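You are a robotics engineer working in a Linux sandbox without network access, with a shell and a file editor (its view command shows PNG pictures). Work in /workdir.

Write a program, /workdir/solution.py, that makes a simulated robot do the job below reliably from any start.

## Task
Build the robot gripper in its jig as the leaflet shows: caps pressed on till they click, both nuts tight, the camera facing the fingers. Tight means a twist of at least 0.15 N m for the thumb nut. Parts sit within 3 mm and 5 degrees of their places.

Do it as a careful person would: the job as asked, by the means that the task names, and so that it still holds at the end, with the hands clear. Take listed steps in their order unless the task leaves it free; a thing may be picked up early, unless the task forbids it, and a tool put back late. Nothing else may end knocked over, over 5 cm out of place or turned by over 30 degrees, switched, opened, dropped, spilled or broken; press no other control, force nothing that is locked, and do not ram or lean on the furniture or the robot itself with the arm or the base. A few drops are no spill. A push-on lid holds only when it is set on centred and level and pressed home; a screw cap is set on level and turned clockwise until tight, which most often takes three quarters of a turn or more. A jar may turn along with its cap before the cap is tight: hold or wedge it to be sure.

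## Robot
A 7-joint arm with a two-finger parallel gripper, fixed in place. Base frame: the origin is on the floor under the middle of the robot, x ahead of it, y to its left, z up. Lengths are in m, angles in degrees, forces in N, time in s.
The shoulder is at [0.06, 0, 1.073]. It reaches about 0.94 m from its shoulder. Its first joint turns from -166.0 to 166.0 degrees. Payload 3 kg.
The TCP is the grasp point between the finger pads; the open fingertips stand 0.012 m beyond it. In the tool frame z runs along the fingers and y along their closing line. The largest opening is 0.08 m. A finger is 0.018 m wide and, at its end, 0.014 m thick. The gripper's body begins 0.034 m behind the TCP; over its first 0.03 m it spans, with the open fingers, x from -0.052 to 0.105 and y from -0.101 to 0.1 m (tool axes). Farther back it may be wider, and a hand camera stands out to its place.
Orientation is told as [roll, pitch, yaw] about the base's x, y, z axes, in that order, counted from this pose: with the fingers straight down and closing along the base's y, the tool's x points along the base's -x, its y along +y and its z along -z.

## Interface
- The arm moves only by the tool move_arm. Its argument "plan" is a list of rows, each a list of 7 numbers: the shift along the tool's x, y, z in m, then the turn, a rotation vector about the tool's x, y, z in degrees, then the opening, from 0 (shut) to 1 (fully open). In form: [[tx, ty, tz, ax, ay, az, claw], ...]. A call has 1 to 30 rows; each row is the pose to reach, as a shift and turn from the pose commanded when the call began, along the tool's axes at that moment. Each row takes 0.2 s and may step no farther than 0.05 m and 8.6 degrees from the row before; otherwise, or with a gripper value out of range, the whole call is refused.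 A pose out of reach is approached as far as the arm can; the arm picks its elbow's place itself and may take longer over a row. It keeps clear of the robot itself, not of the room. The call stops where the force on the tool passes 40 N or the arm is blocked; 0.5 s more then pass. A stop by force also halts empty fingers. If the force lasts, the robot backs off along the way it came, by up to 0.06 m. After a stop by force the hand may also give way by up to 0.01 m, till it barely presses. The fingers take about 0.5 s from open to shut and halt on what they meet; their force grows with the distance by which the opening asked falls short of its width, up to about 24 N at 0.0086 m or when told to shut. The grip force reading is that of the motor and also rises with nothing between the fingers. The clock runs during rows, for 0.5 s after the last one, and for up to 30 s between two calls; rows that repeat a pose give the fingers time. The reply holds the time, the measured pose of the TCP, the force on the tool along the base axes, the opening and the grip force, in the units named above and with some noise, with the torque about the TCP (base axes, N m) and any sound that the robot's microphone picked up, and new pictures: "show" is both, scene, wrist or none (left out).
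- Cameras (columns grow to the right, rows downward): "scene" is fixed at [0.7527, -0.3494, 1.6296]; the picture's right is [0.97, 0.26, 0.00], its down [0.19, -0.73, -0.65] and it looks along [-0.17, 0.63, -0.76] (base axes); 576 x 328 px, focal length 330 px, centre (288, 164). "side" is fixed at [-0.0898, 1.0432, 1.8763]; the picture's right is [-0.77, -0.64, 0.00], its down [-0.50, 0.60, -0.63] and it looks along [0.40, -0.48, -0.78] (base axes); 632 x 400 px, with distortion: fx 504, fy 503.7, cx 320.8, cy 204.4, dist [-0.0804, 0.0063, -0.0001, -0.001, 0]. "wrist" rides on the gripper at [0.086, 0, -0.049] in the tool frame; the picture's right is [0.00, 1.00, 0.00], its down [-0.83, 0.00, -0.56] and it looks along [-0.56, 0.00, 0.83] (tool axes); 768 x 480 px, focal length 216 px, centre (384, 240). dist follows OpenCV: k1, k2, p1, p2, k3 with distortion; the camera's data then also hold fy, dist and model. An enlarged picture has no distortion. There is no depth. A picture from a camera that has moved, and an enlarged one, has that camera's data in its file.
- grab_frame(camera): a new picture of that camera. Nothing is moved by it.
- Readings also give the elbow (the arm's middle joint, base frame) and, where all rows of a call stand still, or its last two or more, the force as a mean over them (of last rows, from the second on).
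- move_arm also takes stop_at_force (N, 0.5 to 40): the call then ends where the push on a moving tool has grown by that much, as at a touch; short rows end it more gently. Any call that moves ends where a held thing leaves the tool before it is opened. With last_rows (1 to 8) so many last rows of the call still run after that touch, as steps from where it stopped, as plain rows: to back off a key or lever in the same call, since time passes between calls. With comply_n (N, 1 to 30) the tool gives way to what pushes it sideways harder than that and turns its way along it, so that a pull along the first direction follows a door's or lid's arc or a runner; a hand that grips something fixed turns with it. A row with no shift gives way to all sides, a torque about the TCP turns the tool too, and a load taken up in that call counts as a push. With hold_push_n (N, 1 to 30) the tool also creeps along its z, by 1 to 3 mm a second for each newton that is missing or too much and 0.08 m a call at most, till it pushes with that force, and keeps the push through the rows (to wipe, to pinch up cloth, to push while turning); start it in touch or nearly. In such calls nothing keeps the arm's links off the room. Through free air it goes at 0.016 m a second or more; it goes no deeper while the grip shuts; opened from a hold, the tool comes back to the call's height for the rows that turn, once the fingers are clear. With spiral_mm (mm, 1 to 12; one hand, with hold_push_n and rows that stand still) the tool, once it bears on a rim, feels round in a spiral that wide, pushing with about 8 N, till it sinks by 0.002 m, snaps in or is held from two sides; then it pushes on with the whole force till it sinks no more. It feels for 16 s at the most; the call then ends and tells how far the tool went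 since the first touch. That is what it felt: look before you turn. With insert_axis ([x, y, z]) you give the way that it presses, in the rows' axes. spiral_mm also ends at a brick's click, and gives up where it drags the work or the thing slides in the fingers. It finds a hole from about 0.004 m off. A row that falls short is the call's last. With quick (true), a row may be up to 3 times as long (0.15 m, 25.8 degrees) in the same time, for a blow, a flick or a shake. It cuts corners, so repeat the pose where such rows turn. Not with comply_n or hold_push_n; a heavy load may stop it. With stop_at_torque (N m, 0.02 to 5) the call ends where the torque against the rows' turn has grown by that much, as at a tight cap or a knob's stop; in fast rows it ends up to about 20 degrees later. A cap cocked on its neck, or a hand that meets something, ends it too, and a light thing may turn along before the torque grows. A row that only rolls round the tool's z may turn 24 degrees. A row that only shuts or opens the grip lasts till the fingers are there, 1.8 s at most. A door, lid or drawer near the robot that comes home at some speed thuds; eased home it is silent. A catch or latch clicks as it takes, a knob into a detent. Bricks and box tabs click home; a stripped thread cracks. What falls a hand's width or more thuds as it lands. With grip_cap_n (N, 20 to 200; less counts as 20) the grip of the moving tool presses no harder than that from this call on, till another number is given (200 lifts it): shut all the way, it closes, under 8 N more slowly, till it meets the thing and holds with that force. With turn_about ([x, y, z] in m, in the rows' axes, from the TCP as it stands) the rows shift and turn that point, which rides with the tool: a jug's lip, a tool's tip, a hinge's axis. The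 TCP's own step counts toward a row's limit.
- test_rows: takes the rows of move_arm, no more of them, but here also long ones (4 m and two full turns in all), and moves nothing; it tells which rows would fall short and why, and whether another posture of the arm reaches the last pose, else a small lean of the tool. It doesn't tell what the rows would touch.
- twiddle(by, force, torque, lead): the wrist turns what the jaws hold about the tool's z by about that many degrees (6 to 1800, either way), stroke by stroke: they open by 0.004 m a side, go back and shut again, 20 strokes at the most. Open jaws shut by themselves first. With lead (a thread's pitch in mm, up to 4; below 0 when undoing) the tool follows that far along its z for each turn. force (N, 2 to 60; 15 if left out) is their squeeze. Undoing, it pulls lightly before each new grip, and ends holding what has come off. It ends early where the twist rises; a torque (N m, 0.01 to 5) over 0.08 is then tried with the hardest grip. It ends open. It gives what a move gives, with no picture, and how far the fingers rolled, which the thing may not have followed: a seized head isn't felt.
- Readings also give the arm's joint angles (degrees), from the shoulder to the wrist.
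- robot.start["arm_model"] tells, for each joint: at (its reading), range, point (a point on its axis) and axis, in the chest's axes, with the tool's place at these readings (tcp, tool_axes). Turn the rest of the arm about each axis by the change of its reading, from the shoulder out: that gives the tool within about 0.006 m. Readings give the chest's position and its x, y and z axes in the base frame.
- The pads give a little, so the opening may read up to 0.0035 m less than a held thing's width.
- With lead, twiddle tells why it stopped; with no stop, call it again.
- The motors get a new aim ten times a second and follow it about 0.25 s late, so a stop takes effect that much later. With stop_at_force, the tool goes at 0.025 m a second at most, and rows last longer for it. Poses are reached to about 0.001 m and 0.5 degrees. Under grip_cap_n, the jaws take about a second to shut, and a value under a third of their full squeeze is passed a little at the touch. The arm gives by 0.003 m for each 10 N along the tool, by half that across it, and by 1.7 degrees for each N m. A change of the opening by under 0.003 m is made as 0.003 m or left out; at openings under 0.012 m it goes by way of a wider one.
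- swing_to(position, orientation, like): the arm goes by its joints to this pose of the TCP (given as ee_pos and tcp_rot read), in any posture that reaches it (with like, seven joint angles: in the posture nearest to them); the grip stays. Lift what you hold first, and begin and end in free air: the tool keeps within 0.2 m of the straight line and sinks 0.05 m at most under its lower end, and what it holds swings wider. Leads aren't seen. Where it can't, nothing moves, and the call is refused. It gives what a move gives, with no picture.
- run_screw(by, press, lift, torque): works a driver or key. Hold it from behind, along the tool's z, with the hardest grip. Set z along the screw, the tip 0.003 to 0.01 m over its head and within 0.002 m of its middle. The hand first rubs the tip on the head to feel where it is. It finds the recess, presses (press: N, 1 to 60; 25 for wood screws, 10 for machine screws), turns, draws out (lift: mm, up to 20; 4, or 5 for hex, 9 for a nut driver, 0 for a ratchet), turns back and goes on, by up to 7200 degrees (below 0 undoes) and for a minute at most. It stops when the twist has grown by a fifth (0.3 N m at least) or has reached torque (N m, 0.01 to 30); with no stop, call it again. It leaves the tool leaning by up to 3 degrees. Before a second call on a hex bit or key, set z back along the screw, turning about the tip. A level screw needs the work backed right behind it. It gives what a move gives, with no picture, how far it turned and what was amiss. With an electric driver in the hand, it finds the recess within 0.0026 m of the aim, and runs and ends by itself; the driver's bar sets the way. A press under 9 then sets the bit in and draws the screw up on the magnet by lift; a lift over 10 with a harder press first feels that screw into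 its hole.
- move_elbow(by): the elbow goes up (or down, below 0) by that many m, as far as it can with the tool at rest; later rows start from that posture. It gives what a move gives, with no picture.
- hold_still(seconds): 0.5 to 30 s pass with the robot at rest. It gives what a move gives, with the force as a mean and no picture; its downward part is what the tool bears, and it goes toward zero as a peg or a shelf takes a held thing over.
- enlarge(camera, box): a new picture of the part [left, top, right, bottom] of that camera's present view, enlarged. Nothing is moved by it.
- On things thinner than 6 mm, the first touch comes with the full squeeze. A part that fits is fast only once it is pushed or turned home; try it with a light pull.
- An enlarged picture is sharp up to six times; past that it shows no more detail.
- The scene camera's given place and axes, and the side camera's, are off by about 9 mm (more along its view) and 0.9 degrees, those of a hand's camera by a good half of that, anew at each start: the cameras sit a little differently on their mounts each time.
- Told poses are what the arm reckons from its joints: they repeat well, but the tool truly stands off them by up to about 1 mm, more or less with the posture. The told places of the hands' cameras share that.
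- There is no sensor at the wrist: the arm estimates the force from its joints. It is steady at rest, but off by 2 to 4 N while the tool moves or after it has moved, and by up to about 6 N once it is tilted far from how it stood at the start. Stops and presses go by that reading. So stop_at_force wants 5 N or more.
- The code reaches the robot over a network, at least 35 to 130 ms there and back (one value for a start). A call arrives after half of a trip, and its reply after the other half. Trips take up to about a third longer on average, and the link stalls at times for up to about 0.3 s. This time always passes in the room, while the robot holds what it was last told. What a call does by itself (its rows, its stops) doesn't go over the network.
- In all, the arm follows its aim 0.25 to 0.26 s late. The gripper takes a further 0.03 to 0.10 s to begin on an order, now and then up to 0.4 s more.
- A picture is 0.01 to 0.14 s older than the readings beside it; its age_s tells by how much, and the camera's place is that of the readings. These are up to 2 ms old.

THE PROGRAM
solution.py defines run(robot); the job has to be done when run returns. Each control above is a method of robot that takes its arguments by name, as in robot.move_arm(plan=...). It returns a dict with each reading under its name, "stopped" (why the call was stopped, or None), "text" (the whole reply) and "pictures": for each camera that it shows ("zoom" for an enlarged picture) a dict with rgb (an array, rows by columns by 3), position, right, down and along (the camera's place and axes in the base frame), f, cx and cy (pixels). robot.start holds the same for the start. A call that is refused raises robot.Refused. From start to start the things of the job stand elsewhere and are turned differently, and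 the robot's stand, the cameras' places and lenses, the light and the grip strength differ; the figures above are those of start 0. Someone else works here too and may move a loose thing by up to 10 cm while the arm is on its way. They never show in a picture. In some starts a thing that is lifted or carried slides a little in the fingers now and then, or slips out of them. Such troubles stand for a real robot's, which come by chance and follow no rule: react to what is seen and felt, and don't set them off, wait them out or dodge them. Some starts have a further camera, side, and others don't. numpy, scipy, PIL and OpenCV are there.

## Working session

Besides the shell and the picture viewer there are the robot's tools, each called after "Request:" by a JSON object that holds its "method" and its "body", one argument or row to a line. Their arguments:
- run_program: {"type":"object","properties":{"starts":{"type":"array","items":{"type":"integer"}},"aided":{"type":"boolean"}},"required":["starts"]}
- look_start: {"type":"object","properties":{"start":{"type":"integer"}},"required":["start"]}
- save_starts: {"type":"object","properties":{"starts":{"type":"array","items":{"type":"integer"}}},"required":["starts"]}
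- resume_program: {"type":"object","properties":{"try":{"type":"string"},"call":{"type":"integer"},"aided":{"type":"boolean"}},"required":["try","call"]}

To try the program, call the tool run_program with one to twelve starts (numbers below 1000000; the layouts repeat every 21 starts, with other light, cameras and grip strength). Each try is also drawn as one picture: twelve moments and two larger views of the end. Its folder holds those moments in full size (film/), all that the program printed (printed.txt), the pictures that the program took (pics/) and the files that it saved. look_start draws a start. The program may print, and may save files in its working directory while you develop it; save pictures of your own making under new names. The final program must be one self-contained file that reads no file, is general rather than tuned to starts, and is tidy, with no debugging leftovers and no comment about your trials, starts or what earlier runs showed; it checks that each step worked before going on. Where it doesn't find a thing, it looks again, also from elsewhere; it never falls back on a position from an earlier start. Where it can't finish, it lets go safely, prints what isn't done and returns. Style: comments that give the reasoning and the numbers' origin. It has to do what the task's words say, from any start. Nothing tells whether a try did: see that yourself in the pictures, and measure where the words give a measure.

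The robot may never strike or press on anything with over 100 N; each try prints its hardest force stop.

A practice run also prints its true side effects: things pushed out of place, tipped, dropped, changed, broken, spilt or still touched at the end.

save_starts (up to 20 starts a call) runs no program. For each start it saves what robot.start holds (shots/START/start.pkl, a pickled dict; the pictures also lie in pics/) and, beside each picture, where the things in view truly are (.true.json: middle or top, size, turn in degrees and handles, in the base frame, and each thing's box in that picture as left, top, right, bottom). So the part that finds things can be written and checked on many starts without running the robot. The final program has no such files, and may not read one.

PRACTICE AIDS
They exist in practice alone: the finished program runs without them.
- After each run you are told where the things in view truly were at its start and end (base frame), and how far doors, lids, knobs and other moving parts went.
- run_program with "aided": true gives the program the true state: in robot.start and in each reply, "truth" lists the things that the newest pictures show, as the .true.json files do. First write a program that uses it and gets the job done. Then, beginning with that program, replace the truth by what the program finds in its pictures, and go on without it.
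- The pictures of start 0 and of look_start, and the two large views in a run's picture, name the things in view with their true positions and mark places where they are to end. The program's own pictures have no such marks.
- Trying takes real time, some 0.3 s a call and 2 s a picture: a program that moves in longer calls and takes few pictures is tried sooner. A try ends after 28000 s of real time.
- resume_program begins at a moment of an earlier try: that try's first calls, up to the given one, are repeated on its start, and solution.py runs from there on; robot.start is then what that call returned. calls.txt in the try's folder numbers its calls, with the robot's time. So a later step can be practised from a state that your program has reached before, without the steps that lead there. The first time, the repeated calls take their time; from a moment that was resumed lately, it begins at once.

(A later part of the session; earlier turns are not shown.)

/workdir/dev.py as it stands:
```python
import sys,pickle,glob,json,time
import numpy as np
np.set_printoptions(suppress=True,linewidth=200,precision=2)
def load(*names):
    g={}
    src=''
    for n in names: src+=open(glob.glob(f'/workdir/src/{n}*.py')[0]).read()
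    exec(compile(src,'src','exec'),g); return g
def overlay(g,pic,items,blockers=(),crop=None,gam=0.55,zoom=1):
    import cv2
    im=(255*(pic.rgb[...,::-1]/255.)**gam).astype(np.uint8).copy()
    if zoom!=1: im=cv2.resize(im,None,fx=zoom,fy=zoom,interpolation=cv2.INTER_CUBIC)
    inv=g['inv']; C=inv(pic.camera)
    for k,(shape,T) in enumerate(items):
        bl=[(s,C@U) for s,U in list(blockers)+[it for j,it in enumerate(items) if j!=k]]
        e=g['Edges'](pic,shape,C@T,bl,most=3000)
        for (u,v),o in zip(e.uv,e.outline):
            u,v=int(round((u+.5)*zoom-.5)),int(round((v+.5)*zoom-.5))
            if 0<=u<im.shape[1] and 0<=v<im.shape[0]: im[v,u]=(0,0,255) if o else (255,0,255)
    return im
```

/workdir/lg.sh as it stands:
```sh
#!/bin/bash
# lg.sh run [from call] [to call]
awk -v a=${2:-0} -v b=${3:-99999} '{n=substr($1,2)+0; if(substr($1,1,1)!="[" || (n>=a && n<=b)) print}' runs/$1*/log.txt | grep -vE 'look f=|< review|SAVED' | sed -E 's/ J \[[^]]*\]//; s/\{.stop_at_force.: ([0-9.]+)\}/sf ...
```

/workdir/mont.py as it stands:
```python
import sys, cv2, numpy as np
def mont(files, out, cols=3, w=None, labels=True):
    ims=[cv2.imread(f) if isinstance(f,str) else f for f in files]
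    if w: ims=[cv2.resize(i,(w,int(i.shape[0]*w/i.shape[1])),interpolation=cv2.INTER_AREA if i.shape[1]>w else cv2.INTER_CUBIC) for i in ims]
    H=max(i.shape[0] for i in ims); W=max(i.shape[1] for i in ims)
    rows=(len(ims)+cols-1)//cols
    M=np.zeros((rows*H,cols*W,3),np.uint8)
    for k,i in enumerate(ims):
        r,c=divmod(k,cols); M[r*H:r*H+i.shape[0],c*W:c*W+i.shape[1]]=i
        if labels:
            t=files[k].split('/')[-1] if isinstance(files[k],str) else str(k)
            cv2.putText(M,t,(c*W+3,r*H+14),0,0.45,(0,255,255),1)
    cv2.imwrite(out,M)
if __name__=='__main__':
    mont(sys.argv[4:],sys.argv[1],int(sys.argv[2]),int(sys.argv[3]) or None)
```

View /workdir/runs/021_start4/film.png

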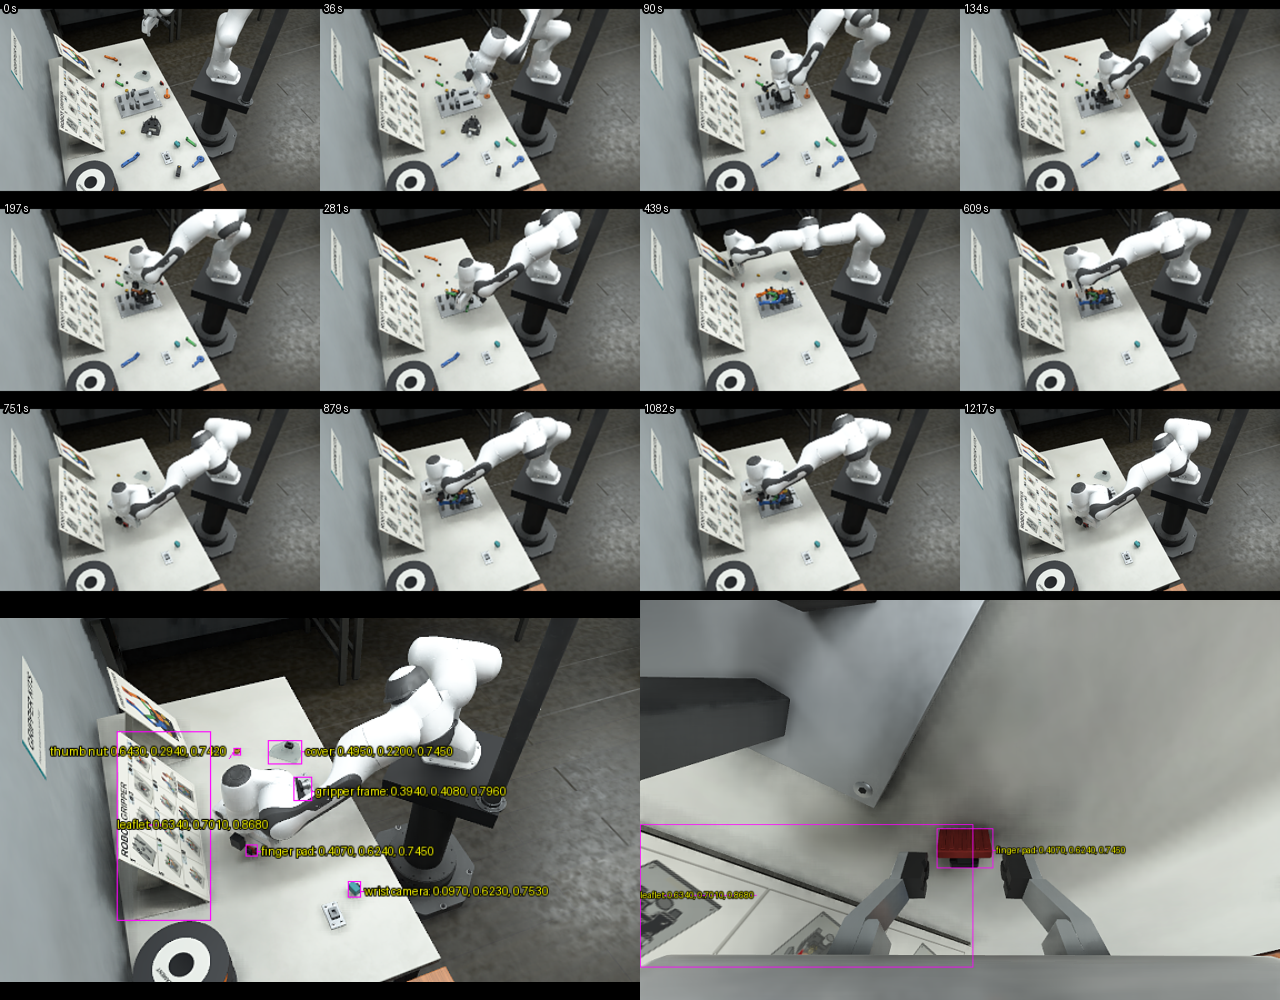

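```bash
cd /workdir; W=230 ./lg.sh 021_start4 295 360 | grep -vE 'refit |fit sup.*err \[[^ ]* [^ ]* [^ ]* [^ ]*\]$' | head -120; ls runs/021_start4/o3[0-6]*
```

```text
[295 766] mv 6 sf15 t573 [509.2 494.3 840.6] [ 0.1 1.1 -45. ] F [-0.4 0.7 1. ] w31.1 g44 
[295 766] < insert right pad -> False
[295 766] > put_down .
[296 772] mv 20 t578 [604.6 421.5 769.7] [-0.1 1.1 20.1] F [-0.2 0.8 -0.1] w31.1 g44 
[297 774] HELD pad (-9.9, 0, 7, 90) [-0.1 -0.08 0.12 -0.18 0.94 -0.39]
[297 774] < refit_held . -> True
[297 774] fit sup 0.98 share 0.89 n 624 x [-0.2 -0.08 0.22 -0.1 1.4 -0.28] err [0.16 0.03 0.11 0.21 0.34 0.3 ]
[298 777] mv 13 sf6 t581 [604.7 420.9 754.2] [-0.1 0.6 19.5] F [-1.1 -0.9 1.9] w31.1 g44 
[299 778] mv 1 t582 [604.5 421. 753. ] [-0.1 0.6 19.5] F [-2.1 -1.2 0.2] w41.2 g0 
[300 779] mv 6 sf15 t584 [604.2 421. 771.1] [-0.1 0.6 19.5] F [ 0.2 -0.9 -0.8] w41.2 g0 
[300 779] < put_down . -> None
[300 779] > pick pad .
[300 779] < choose pad 1.00 [613.96 424.43 735.09 20. ] . -> grasp(hold (-5.6, 0, 11.5, 0, 16.2) tool [-5.6 0. 23.3 90. ] pitch 0 open 26.2 cost 2.1 seat (26.2, 3.2999969482422102))
[301 782] mv 21 t589 [608.6 422.4 833.3] [ -0.1 -0.3 110. ] F [-1.1 -1.3 -0.4] w26.3 g0 
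[302 783] < choose pad 1.00 [614.15 424.12 735.51 19.62] . -> grasp(hold (-5.6, 0, 11.5, 0, 16.2) tool [-5.6 0. 23.3 90. ] pitch 0 open 26.2 cost 2.1 seat (26.2, 3.2999969482422102))
[303 785] mv 11 t592 [609. 421.9 776.9] [ -0.2 0.3 109.6] F [0.7 0.8 1.2] w26.3 g0 
[304 786] mv 3 sf6 t593 [608.6 422.5 769.8] [ -0.2 0.2 109.6] F [ 0.4 -0.5 -0.5] w26.3 g0 
[305 787] mv 5 sf6 t595 [609.1 422.1 758.9] [ 0.2 -0.1 109.6] F [0.1 0.8 0.1] w26.3 g0 
[307 789] mv 1 t596 [609.1 422.2 758.9] [ 0.2 -0.1 109.6] F [0.1 0.7 0.2] w14.6 g44 
[307 789] < pick pad . -> True
[307 789] > insert right pad
[308 793] mv 19 t600 [512.6 491.9 857.1] [ 0.2 0.1 44.9] F [-0.3 0.7 -0.1] w14.6 g44 
[309 794] HELD pad (-5.6, 0, 11.5, 0) [-0.42 0.35 -0.21 -0.11 0.04 0.67]
[309 794] < refit_held . -> True
[309 794] fit sup 0.89 share 0.81 n 492 x [-0.42 0.35 -0.21 -0.11 0.04 0.67] err [0.18 0.03 0.17 0.2 0.48 0.21]
[309 794] < measure . . -> .
[309 794] fit sup 0.93 share 0.87 n 511 x [ 0.45 -0.61 0.77 -0.03 -0.08 0.02 0. 0. 0. 0. 0. 0. 0. 0. 0. 0. 0. 0. 0. 0. 0. 0. 0. 0. 0. 0. 0. -0.12 0.4 0.32] err [0.18 0.21 0.24 0.08 0.07 0.09]
[310 796] mv 6 sf6 t602 [511.7 490.5 847.5] [-0.4 -0.2 46. ] F [ 1.1 0.4 -0.2] w14.6 g44 
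[311 798] mv 5 sf6 t604 [512.5 491.1 841.9] [-0.4 -0.2 46. ] F [-2.8 -0.1 0.5] w14.6 g44 
[312 802] mv 13 sf8 t606 [512.4 492. 838.4] [ 0. 0. 46.] F [-0.6 -0.8 0.4] w14.6 g44 STOP stopped in row 7: force 
[312 802] < note right pad 10.50 -> None
[313 804] mv 5 sf15 t607 [512. 491.4 848.2] [ 0. 0. 46.] F [-0.7 0. -0.4] w14.6 g44 
[314 805] mv 4 t609 [512.4 490.7 856. ] [ 0. 0. 46.] F [-0.4 -0.1 0.4] w14.6 g44 
[315 806] HELD pad (-5.6, 0, 11.5, 0) [-0.14 -0. 0.11 0.1 0.11 -0.1 ]
[315 806] < refit_held . -> True
[315 806] fit sup 0.89 share 0.80 n 444 x [-0.14 -0. 0.11 0.1 0.11 -0.1 ] err [0.18 0.04 0.18 0.22 0.49 0.22]
[315 806] < measure . . -> .
[315 806] fit sup 0.93 share 0.87 n 500 x [ 0.23 -0.59 0.71 -0.04 -0.04 -0.08 0. 0. 0. 0. 0. 0. 0. 0. 0. 0. 0. 0. 0. 0. 0. 0. 0. 0. 0. 0. 0. -0.19 0.85 0.22] err [0.19 0.22 0.24 0.08 0.07 0.1 ]
[316 808] mv 6 sf6 t611 [512.1 491.6 847.7] [ 0. 0. 45.5] F [-1.1 -0.6 0.2] w14.6 g44 
[317 810] mv 5 sf6 t612 [512.6 491.2 842.1] [-0.1 -0.3 45.9] F [-0.8 0.4 0.5] w14.6 g44 
[318 815] mv 13 sf8 t616 [512.7 491. 827.8] [-0.1 -0.3 45.9] F [ 0.3 -0.1 1.8] w14.6 g44 
[318 815] < note right pad -0.01 -> None
[319 816] mv 1 t616 [512.6 491. 827.8] [-0.2 -0.3 45.9] F [-1.2 1. 1.2] w26.5 g0 
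[320 818] mv 5 sf15 t618 [512.6 491.6 841.1] [-0.2 -0.3 45.9] F [0. 1.3 0.6] w26.5 g0 
[321 819] mv 5 t620 [512.5 491.1 874.4] [ 0.1 0.2 45.4] F [-0.6 -0.7 -0.5] w26.5 g0 
[322 820] < measure . . -> .
[322 820] fit sup 0.91 share 0.81 n 912 x [ 0.27 0.21 0.57 0.06 0.02 0.01 0. 0. 0. 0. 0. 0. 0. 0. 0. 0. 0. 0. 0. 0. 0. -0. -0.08 -0.17 -0. 0.1 0.29 -0.26 0.14 -1.72] err [0.11 0.09 0.17 0.06 0.06 0.06]
[322 820] < check right pad -> True
[322 820] fit sup 0.75 share 0.72 n 439 x [-0.29 -0.81 1.24 0.37 -1.3 -0.35] err [0.06 0.27 0.29 0.45 0.32 0.14]
[322 820] < insert right pad -> True
[322 820] < do right pad -> None
[322 820] > do left pad
[322 820] > pick pad .
[322 820] < choose pad 0.67 [694.54 415.36 735.09 20.9 ] . -> grasp(hold (-9.9, 0, 7, 90, 31.4) tool [-12.9 0. 18.8 0. ] pitch 0 open 35.8 cost 7.2 seat (41.4, 0.9000030517578352))
[323 822] mv 13 t623 [682.8 411.1 829.2] [-0.2 -0.2 21. ] F [-0.2 0.2 0. ] w35.5 g0 
[324 823] < choose pad 1.00 [695.01 415.27 735.19 20.44] . -> grasp(hold (-9.9, 0, 7, 90, 31.4) tool [-10.06 0. 20.68 0. ] pitch -15 open 41.4 cost 3.2 seat None)
[325 825] mv 12 t627 [685.1 412.2 772.2] [ 0.2 -14.9 20.3] F [0.6 0.2 0.5] w41.6 g0 
[326 826] mv 7 sf6 t629 [686. 411. 756.3] [ 0.2 -14.9 20.3] F [-0.1 -1.6 -1.5] w41.6 g0 
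[328 828] mv 1 t630 [685.9 411.4 756.6] [ 0. -15. 20.4] F [-0.7 -1.6 1.6] w31.0 g44 
[328 828] < pick pad . -> True
[328 828] > put_down .
[329 832] mv 15 t634 [661.2 422.2 771.4] [ 0.2 -15. 60.2] F [-0.5 1.6 0.6] w31.0 g44 
[330 833] HELD pad (-9.9, 0, 7, 90) [-0.17 -0.01 0.15 0.4 0.88 0.37]
[330 833] < refit_held . -> True
[330 833] fit sup 0.98 share 0.98 n 684 x [-0.18 -0.01 0.15 0.46 1.07 0.46] err [0.14 0.03 0.11 0.24 0.33 0.31]
[331 836] mv 12 sf6 t637 [661.3 421.2 756.5] [ 0. -16.1 60.2] F [-1.4 0.3 2.8] w31.0 g44 
[332 837] mv 1 t638 [661.4 421. 755.1] [ 0. -16.1 60.2] F [-0.1 -1.2 0. ] w41.0 g0 
[333 838] mv 6 sf15 t639 [661.1 421.5 773.3] [ 0. -16.1 60.2] F [-2. 2.4 1.6] w41.0 g0 
[333 838] < put_down . -> None
[333 838] > pick pad .
[333 838] < choose pad 1.00 [665.94 429.92 735.09 60. ] . -> grasp(hold (-9.9, 0, 7, 90, 31.4) tool [-9.9 0. 18.8 0. ] pitch 0 open 41.4 cost 1.8 seat (41.4, 0.9000030517578352))
[334 840] mv 11 t642 [661.1 420.7 829.2] [-0.1 0.2 60. ] F [ 0.1 -0.1 1. ] w41.0 g0 
[335 841] < choose pad 1.00 [666.36 430.07 734.99 60.05] . -> grasp(hold (-9.9, 0, 7, 90, 31.4) tool [-9.9 0. 18.8 0. ] pitch 0 open 41.4 cost 1.8 seat (41.4, 0.9000030517578352))
[336 843] mv 11 t645 [661.4 422.1 769.9] [-0.1 0.2 60. ] F [-1.8 1.1 0.4] w41.0 g0 
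[337 844] mv 7 sf6 t647 [661.6 421.1 753.7] [ 0.3 -0.1 60. ] F [-0.6 0.6 1. ] w41.0 g0 
[339 846] mv 1 t648 [661.5 421.2 753.7] [ 0.3 -0.1 60. ] F [-0.6 0.6 1. ] w31.1 g44 
[339 846] < pick pad . -> True
[339 846] > insert left pad
[340 852] mv 22 t653 [478.7 522.7 850.4] [ -0.2 -0.1 135.5] F [-1. -0.2 0.5] w31.1 g44 
[341 852] mv 1 t654 [480.3 524. 851.3] [ -0.2 -0.1 135. ] F [-0.1 0.1 0.3] w31.1 g44 
[342 853] HELD pad (-9.9, 0, 7, 90) [-0.01 0.08 -0.04 0.21 -0.67 -0.07]
[342 853] < refit_held . -> True
[342 853] fit sup 0.94 share 0.89 n 624 x [-0.01 0.08 -0.04 0.21 -0.67 -0.07] err [0.15 0.03 0.11 0.21 0.39 0.33]
[342 853] < measure . . -> .
[342 853] fit sup 0.83 share 0.78 n 770 x [ 0.44 -0.25 0.4 0.03 -0. -0.08 -0.04 0.13 0.08 0. 0. 0. 0. 0. 0. 0. 0. 0. 0. 0. 0. 0. 0. 0. -0. 0.5 0.31 0. 0. 0. ] err [0.14 0.07 0.16 0.07 0.08 0.1 ]
[343 855] mv 6 sf6 t656 [479.2 524.1 842.2] [ 0.2 0.9 135.5] F [0.1 0.7 1.2] w31.1 g44 
[344 856] mv 5 sf6 t658 [478.6 524.8 836.1] [ 0.5 0.7 135.9] F [-1.6 -1.1 -0.1] w31.1 g44 
[345 860] mv 14 sf8 t660 [479.8 525. 834.5] [ 0.4 0.7 135.9] F [-1. -2. 1.5] w31.1 g44 STOP stopped in row 6: force 
[345 860] < note left pad 13.82 -> None
[346 862] mv 4 sf15 t661 [479.6 525.2 840.2] [ 0.4 0.7 135.9] F [ 0. -1.3 0.7] w31.1 g44 
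[347 863] mv 4 t662 [479.1 523.6 850.8] [ 0.3 0.7 135. ] F [-0.6 -0.6 -0.7] w31.1 g44 
[348 864] HELD pad (-9.9, 0, 7, 90) [ 0.15 -0.01 -0.1 0.08 -0.31 -0.01]
[348 864] < refit_held . -> True
[348 864] fit sup 0.95 share 0.89 n 623 x [ 0.2 -0.01 -0.13 0.07 -0.82 -0.08] err [0.15 0.03 0.12 0.2 0.49 0.32]
[348 865] < measure . . -> .
[348 865] fit sup 0.83 share 0.78 n 762 x [ 0.27 -0.31 0.51 0. -0.01 -0.15 0.01 0.18 0.01 0. 0. 0. 0. 0. 0. 0. 0. 0. 0. 0. 0. 0. 0. 0. -0. 0.54 0.21 0. 0. 0. ] err [0.15 0.07 0.17 0.07 0.08 0.1 ]
[349 867] mv 6 sf6 t664 [478.5 524.7 842.2] [ 0.3 0.7 136. ] F [-0.3 0.1 0.4] w31.1 g44 
[350 868] mv 5 sf6 t666 [479.1 525.2 836.5] [ -0.1 0.9 136. ] F [-0.6 -1.1 -1.5] w31.1 g44 
[351 872] mv 15 sf8 t668 [479.2 525.4 833.7] [ 0.1 1.4 136. ] F [0.2 0.5 0.3] w31.1 g44 STOP stopped in row 7: force 
[351 872] < note left pad 12.91 -> None
[352 874] mv 4 sf15 t669 [478.7 525.2 841.5] [ 0. 1.4 136. ] F [ 0. 1.2 -0.5] w31.1 g44 
[353 875] mv 4 t671 [480.1 524.3 850.7] [ 0.6 0.8 134.7] F [-1.9 0.7 0.3] w31.1 g44 
[354 876] HELD pad (-9.9, 0, 7, 90) [ 0.02 -0. -0.01 -0.05 -0.26 0.02]
[354 876] < refit_held . -> True
[354 876] fit sup 0.92 share 0.88 n 619 x [ 0.02 -0. -0.01 -0.05 -0.26 0.02] err [0.14 0.03 0.11 0.19 0.44 0.32]
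[354 876] < measure . . -> .
[354 876] fit sup 0.82 share 0.77 n 755 x [ 0.4 -0.11 0.66 -0.02 0.01 -0.13 -0.03 0.13 0.12 0. 0. 0. 0. 0. 0. 0. 0. 0. 0. 0. 0. 0. 0. 0. -0. 0.58 0.29 0. 0. 0. ] err [0.15 0.07 0.16 0.07 0.08 0.1 ]
[355 878] mv 6 sf6 t673 [478.9 525.5 842.2] [ 0.3 1.3 136. ] F [-1.1 1. 1. ] w31.1 g44 
[356 880] mv 5 sf6 t674 [479.4 525.7 836. ] [ 0.3 1.3 136.1] F [ 0.2 -0.6 -0.4] w31.1 g44 
[357 883] mv 14 sf8 t676 [479.6 526. 834.5] [ 0.2 1.3 136.1] F [-1. -0.5 0.7] w31.1 g44 STOP stopped in row 7: force 
[357 883] < note left pad 13.53 -> None
[358 885] mv 4 sf15 t678 [479.5 525.2 840.3] [ 0.2 1.3 136. ] F [ 0.1 -1. -0.7] w31.1 g44 
[358 885] < insert left pad -> False
[358 885] > put_down .
[359 892] mv 18 t682 [406.2 620.2 786.5] [ 0.6 0.9 80.2] F [ 0. -0.8 0.3] w31.1 g44 
[360 893] mv 6 sf6 t684 [405.9 619.6 769.8] [ 0.3 1.3 79.7] F [-0.7 0.3 0.7] w31.1 g44 
runs/021_start4/o302_refit.jpg
runs/021_start4/o306_refit.jpg
runs/021_start4/o309_measure.jpg
runs/021_start4/o309_refit_held.jpg
runs/021_start4/o315_measure.jpg
runs/021_start4/o315_refit_held.jpg
runs/021_start4/o322_check.jpg
runs/021_start4/o322_measure.jpg
runs/021_start4/o324_refit.jpg
runs/021_start4/o327_refit.jpg
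runs/021_start4/o330_refit_held.jpg
runs/021_start4/o335_refit.jpg
runs/021_start4/o338_refit.jpg
runs/021_start4/o342_measure.jpg
runs/021_start4/o342_refit_held.jpg
runs/021_start4/o348_measure.jpg
runs/021_start4/o348_refit_held.jpg
runs/021_start4/o354_measure.jpg
runs/021_start4/o354_refit_held.jpg
runs/021_start4/o361_refit_held.jpg
runs/021_start4/o366_refit.jpg
```

```bash
cd /workdir; R=runs/021_start4; python mont.py v/a.png 2 768 $R/o342_measure.jpg $R/o342_refit_held.jpg $R/o309_measure.jpg $R/o322_check.jpg
```

```text
(no output)
```

View /workdir/v/a.png

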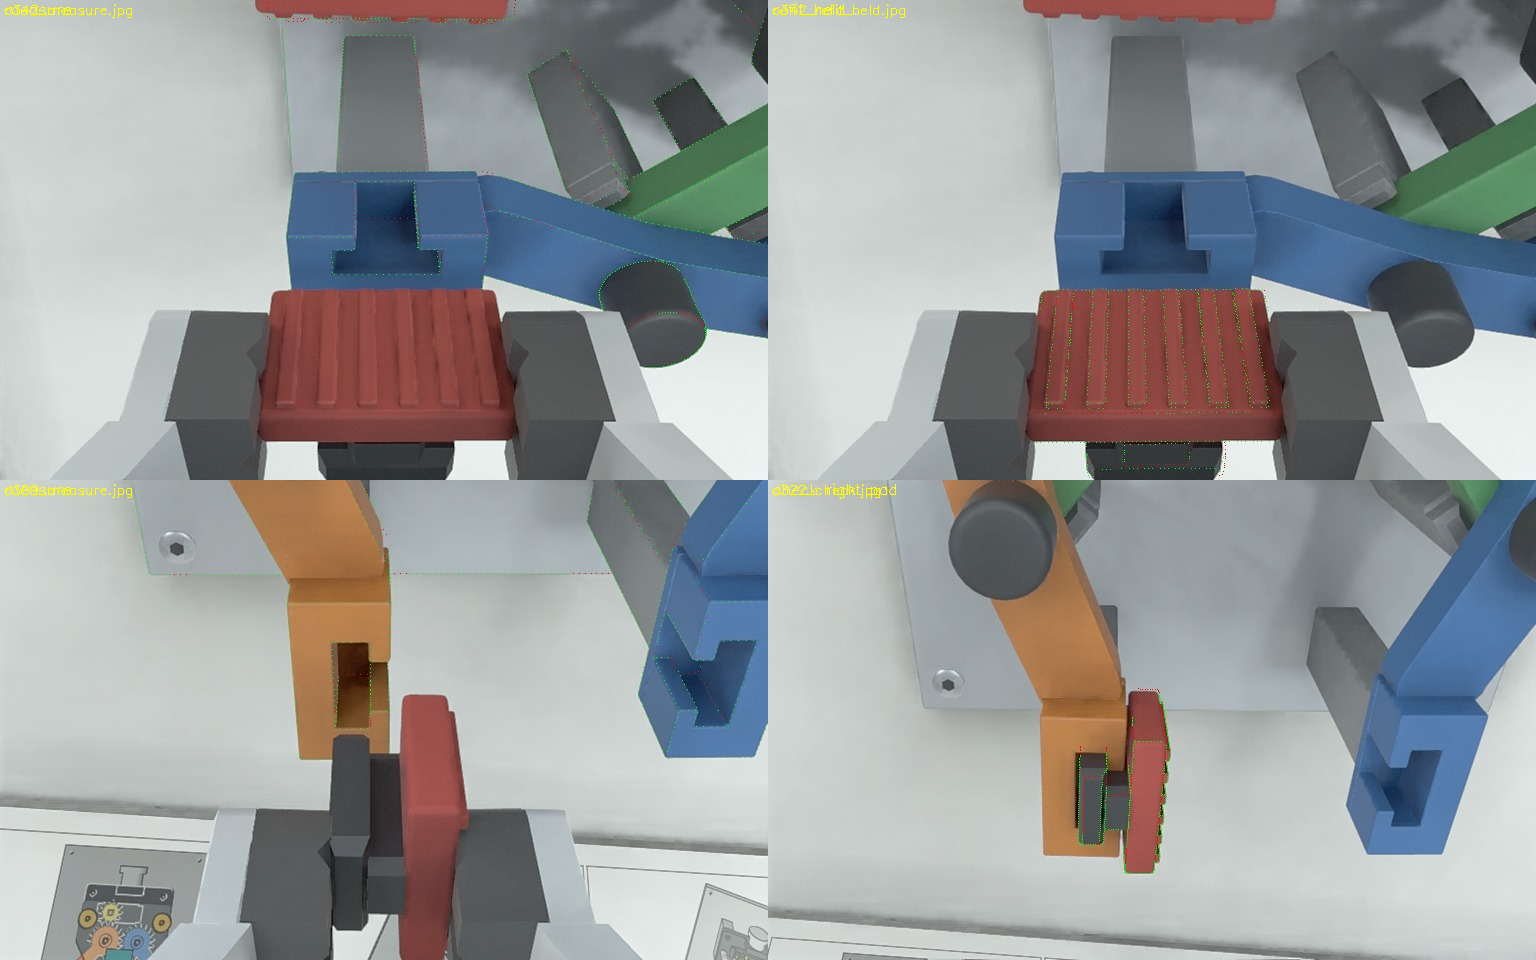

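```bash
cd /workdir; cat pfit.py | head -80; grep -n "def pad" -A14 pmodels.py; grep -n "def finger" -A16 pmodels.py; cat mont.py
```

```text
from pmodels import *
from mont import mont
import os
S=pickle.load(open('runs/004_start0/survey0.pkl','rb'))
def at(c,yaw,off): 
    T=pose(*c,0,yaw)@pose(*off); return [T[0,3],T[1,3],yaw]
ITEMS=dict(jig=(jig,JIG,[548.1,349.5,-44.9],'hl'),frame=(frame,FRAME,[344,532.6,-71.9],'gx uy'),servo=(servo,SERVO,[586,575,7],''),pinion=(pinion,PINION,[504,673,-120],''),
 guide=(link,GUIDE,at((457,607),-2,(-27.5,0)),''),gearB=(gear(range(40,321,20)),D(GEAR),at((423,380),31,(-21,0)),''),gearO=(gear(range(50,311,20)),D(GEAR),at((511,177),47,(-21,0)),''),
 fingerB=(finger,FINGER,at((394,757),-176,(-11,-45)),''),pad=(pad,PAD,[734,253,159],'x1 t0'),cap=(cap,CAP,[481,230,0],''),camera=(camera,CAMERA,at((202,664),-116,(0,-3)),''),
 cover=(cover,COVER,at((668,181),-53,(0,-1.5)),''),plate=(holder,HOLDER,[250,632,-30],''))
if os.path.exists('pfit.pkl'): st=pickle.load(open('pfit.pkl','rb'))
else: st=dict(cal=np.r_[np.load('cal0.npy'),0.6,0],items={})
for n,(f,p,xy,fix) in ITEMS.items():
    if n not in st['items']: st['items'][n]=dict(p=dict(p),xy=np.array(xy,float),dv=np.zeros((len(S[n]),3)))
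    for k in p: st['items'][n]['p'].setdefault(k,p[k])
pics={n:[Picture(p) for p in S[n]] for n in ITEMS}
def Tcam(n,i,cal,xy,dv): return inv(pose(*dv[i])@pics[n][i].told@twist(cal[:6]))@pose(xy[0],xy[1],735+cal[6],xy[2])
def step(names,reach,calfree,pfree=True,psig=1.0):
    rows=[];blocks={};N=8
    for n in names:
        it=st['items'][n]; keys=[k for k in it['p'] if k not in ITEMS[n][3].split()] if pfree else []
        blocks[n]=(N,keys); N+=3+it['dv'].size+len(keys)
    A=[];b=[];W=[];Pm=np.zeros(N);x0=np.zeros(N); Pm[:8]=1e-2 if calfree else 1e8; Pm[6]=1e8; Pm[7]=1e8 if calfree<2 else 1e-2
    for n in names:
        f=ITEMS[n][0]; it=st['items'][n]; p=D(it['p']); sh=Shape(*f(p)); o,keys=blocks[n]; nv=len(pics[n])
        dC=[(corners(f,D(p,**{k:p[k]+.01}))-sh.corners)/.01 for k in keys]
        Pm[o:o+3]=1e-2; Pm[o+3:o+3+3*nv]=1/.12**2; x0[o+3:o+3+3*nv]=it['dv'].ravel(); Pm[o+3+3*nv:o+3+3*nv+len(keys)]=1/psig**2
        x0[o+3+3*nv:o+3+3*nv+len(keys)]=[.2*(p[k]-ITEMS[n][1][k]) for k in keys]
        for i,pic in enumerate(pics[n]):
            pic.f=S[n][i]['f']*(1+st['cal'][7]/100)
            T=Tcam(n,i,st['cal'],it['xy'],it['dv']); e=Edges(pic,sh,T,most=1500); e.match(reach); r=e.misses(T); Jm=np.zeros((len(r),N))
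            for k in range(7): Jm[:,k]=(e.misses(Tcam(n,i,st['cal']+.01*np.eye(8)[k],it['xy'],it['dv']))-r)/.01
            pic.f*=1.0001; Jm[:,7]=(e.misses(T)-r)/.01; pic.f/=1.0001
            for k in range(3):
                Jm[:,o+k]=(e.misses(Tcam(n,i,st['cal'],it['xy']+.01*np.eye(3)[k],it['dv']))-r)/.01
                Jm[:,o+3+3*i+k]=(e.misses(Tcam(n,i,st['cal'],it['xy'],it['dv']+.01*np.eye(3)[k]))-r)/.01
            P0=e.points; en=sh.ends[e.index]; t=sh.share[e.index][:,None]
            for k,d in enumerate(dC):
                e.points=P0+.01*(d[en[:,0]]*(1-t)+d[en[:,1]]*t); Jm[:,o+3+3*nv+k]=(e.misses(T)-r)/.01
            A.append(Jm.astype(np.float32));b.append(r);W.append(np.c_[e.weight,np.full(len(r),max(reach/3,.7/e.scale))])
    A=np.concatenate(A);b=np.concatenate(b);W=np.concatenate(W);m=np.zeros(N)
    for _ in range(4):
        w=.3*W[:,0]/W[:,1]**2/(1+((b+A@m.astype(np.float32))/W[:,1])**2)**2
        m=-np.linalg.solve((A.T@(w[:,None].astype(np.float32)*A)).astype(float)+np.diag(Pm),A.T@(w*b)+Pm*x0)
    st['cal']=st['cal']+m[:8]
    for n in names:
        it=st['items'][n];o,keys=blocks[n];nv=len(pics[n]); it['xy']=it['xy']+m[o:o+3]; it['dv']=it['dv']+m[o+3:o+3+3*nv].reshape(-1,3)
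        for k,d in zip(keys,m[o+3+3*nv:]): it['p'][k]+=d
    return np.median(np.abs(b[W[:,0]>0]))
def show(sel,out='v/a.png',cols=3,crop=(100,668),w=None):
    ims=[]
    for n,i in sel:
        it=st['items'][n]; pic=pics[n][i]; pic.camera=inv(Tcam(n,i,st['cal'],it['xy'],it['dv']))
        ims.append(overlay(g,pic,[(Shape(*ITEMS[n][0](D(it['p']))),np.eye(4))])[::-1,::-1][:,crop[0]:crop[1]].copy())
    mont(ims,out,cols,w)
def report(names):
    print('cal',st['cal'].round(3))
    for n in names: it=st['items'][n]; print(n,it['xy'],' '.join(f'{k}={v:.2f}' for k,v in it['p'].items()),'| dv rms',it['dv'].std(0))
def save(): pickle.dump(st,open('pfit.pkl','wb'))
54:def pad(p):
55-    s=[('r',box(p.x0,p.x1,-p.l,p.l,0,p.h)),('k',box(p.x1,p.x2,-p.n,p.n,p.n0,p.nh)),
56-       ('k',np.r_[box(p.x2,p.x3,-p.t,p.t,p.t0+p.bv,p.th-p.bv),box(p.x2+p.b2,p.x3-p.b2,-p.t+p.b2,p.t-p.b2,p.t0,p.th)])]
57-    return s,[]
58-PAD=D(x0=-7.3,x1=-1.5,l=16,h=20,x2=3,n=4.8,n0=1,nh=19,x3=8,t=8.7,t0=0,th=20,bv=1.5,b2=.8)
59-def cap(p): return [('k',np.r_[rod(0,0,p.r,0,p.h-p.b),level(ring(0,0,p.r-.3*p.b),p.h-.3*p.b),level(ring(0,0,p.r-p.b),p.h)])],[]
60-CAP=D(r=8,h=12,b=1)
61-def camera(p):
62-    b=[level(rounded(rect(-p.w+i*p.r,p.w-i*p.r,-p.d+i*p.r,p.d-i*p.r),p.r*(1.01-i)),z) for i,dz in ((1,0),(.5,.134),(.134,.5),(0,1)) for z in (p.z0+dz*p.r,p.z1-dz*p.r)]
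63-    return [('t',np.concatenate(b)),('k',lying_rod(p.lr,p.d,p.ly,p.lz)),('k',box(-p.px,p.px,-p.py,p.py,0,p.z0))],[]
64-CAMERA=D(w=15,d=9,r=2,z0=12,z1=36,lr=8,ly=15,lz=24,px=6.5,py=4)
65-def cover(p):
66-    out=rounded([(-p.w,p.y0),(p.w,p.y0),(p.w,p.y1),(p.w2,p.y2),(-p.w2,p.y2),(-p.w,p.y1)],p.cr)
67-    s=[('clear',prism(out,0,p.t)),('k',box(-p.sx,p.sx,p.sy-p.sd,p.sy+p.sd,p.t,p.top))]
68-    r=[level(rect(-p.hx,p.hx,p.sy-p.hd,p.sy+p.hd),p.top)]
47:def finger(p):
48-    s=[('c',prism(np.r_[ring(0,0,p.w),ring(p.x1,p.y1,p.w)],0,p.h)),('c',prism(np.r_[ring(p.x1,p.y1,p.w),ring(p.x2,p.y2,p.w)],0,p.h)),
49-       ('c',box(p.a0,p.a3,p.b0,p.b1,0,p.fl)),('c',box(p.a0,p.a1,p.b0,p.b1,p.fl,p.top))]
50-    for q,b in ((-1,p.b0),(1,p.b1)):
51-        s+=[('c',box(p.a1,p.a2,b,p.m+q*p.sl,p.fl,p.top)),('c',box(p.a2,p.a3,b,p.m+q*p.nk,p.fl,p.top))]
52-    return s,[level(ring(0,0,p.hr,8,22.5),p.h),level(ring(p.x1,p.y1,p.hr2,8,22.5),p.h)]
53-FINGER=D(w=7.5,x1=8,y1=34,x2=21.5,y2=68,h=10,a0=14,a1=20.5,a2=26.5,a3=29.5,b0=66,b1=99,m=82.5,sl=9.2,nk=5.5,fl=3,top=17,hr=4.4,hr2=4.4)
54-def pad(p):
55-    s=[('r',box(p.x0,p.x1,-p.l,p.l,0,p.h)),('k',box(p.x1,p.x2,-p.n,p.n,p.n0,p.nh)),
56-       ('k',np.r_[box(p.x2,p.x3,-p.t,p.t,p.t0+p.bv,p.th-p.bv),box(p.x2+p.b2,p.x3-p.b2,-p.t+p.b2,p.t-p.b2,p.t0,p.th)])]
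57-    return s,[]
58-PAD=D(x0=-7.3,x1=-1.5,l=16,h=20,x2=3,n=4.8,n0=1,nh=19,x3=8,t=8.7,t0=0,th=20,bv=1.5,b2=.8)
59-def cap(p): return [('k',np.r_[rod(0,0,p.r,0,p.h-p.b),level(ring(0,0,p.r-.3*p.b),p.h-.3*p.b),level(ring(0,0,p.r-p.b),p.h)])],[]
60-CAP=D(r=8,h=12,b=1)
61-def camera(p):
62-    b=[level(rounded(rect(-p.w+i*p.r,p.w-i*p.r,-p.d+i*p.r,p.d-i*p.r),p.r*(1.01-i)),z) for i,dz in ((1,0),(.5,.134),(.134,.5),(0,1)) for z in (p.z0+dz*p.r,p.z1-dz*p.r)]
63-    return [('t',np.concatenate(b)),('k',lying_rod(p.lr,p.d,p.ly,p.lz)),('k',box(-p.px,p.px,-p.py,p.py,0,p.z0))],[]
import sys, cv2, numpy as np
def mont(files, out, cols=3, w=None, labels=True):
    ims=[cv2.imread(f) if isinstance(f,str) else f for f in files]
    if w: ims=[cv2.resize(i,(w,int(i.shape[0]*w/i.shape[1])),interpolation=cv2.INTER_AREA if i.shape[1]>w else cv2.INTER_CUBIC) for i in ims]
    H=max(i.shape[0] for i in ims); W=max(i.shape[1] for i in ims)
    rows=(len(ims)+cols-1)//cols
    M=np.zeros((rows*H,cols*W,3),np.uint8)
    for k,i in enumerate(ims):
        r,c=divmod(k,cols); M[r*H:r*H+i.shape[0],c*W:c*W+i.shape[1]]=i
        if labels:
            t=files[k].split('/')[-1] if isinstance(files[k],str) else str(k)
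            cv2.putText(M,t,(c*W+3,r*H+14),0,0.45,(0,255,255),1)
    cv2.imwrite(out,M)
if __name__=='__main__':
    mont(sys.argv[4:],sys.argv[1],int(sys.argv[2]),int(sys.argv[3]) or None)
```

```bash
cd /workdir; python - <<'E'
import pickle,cv2,numpy as np
ims=[]
for n in (306,309,338,335):
    d=pickle.load(open(f'runs/021_start4/p{n:03d}.pkl','rb'))
    im=cv2.imdecode(d[0]['rgb'],1)[...,::-1]
    ims.append((255*(im/255.)**0.5).astype(np.uint8))
cv2.imwrite('v/a.png',np.vstack([np.hstack(ims[:2]),np.hstack(ims[2:])]))
E
```

```text
(no output)
```

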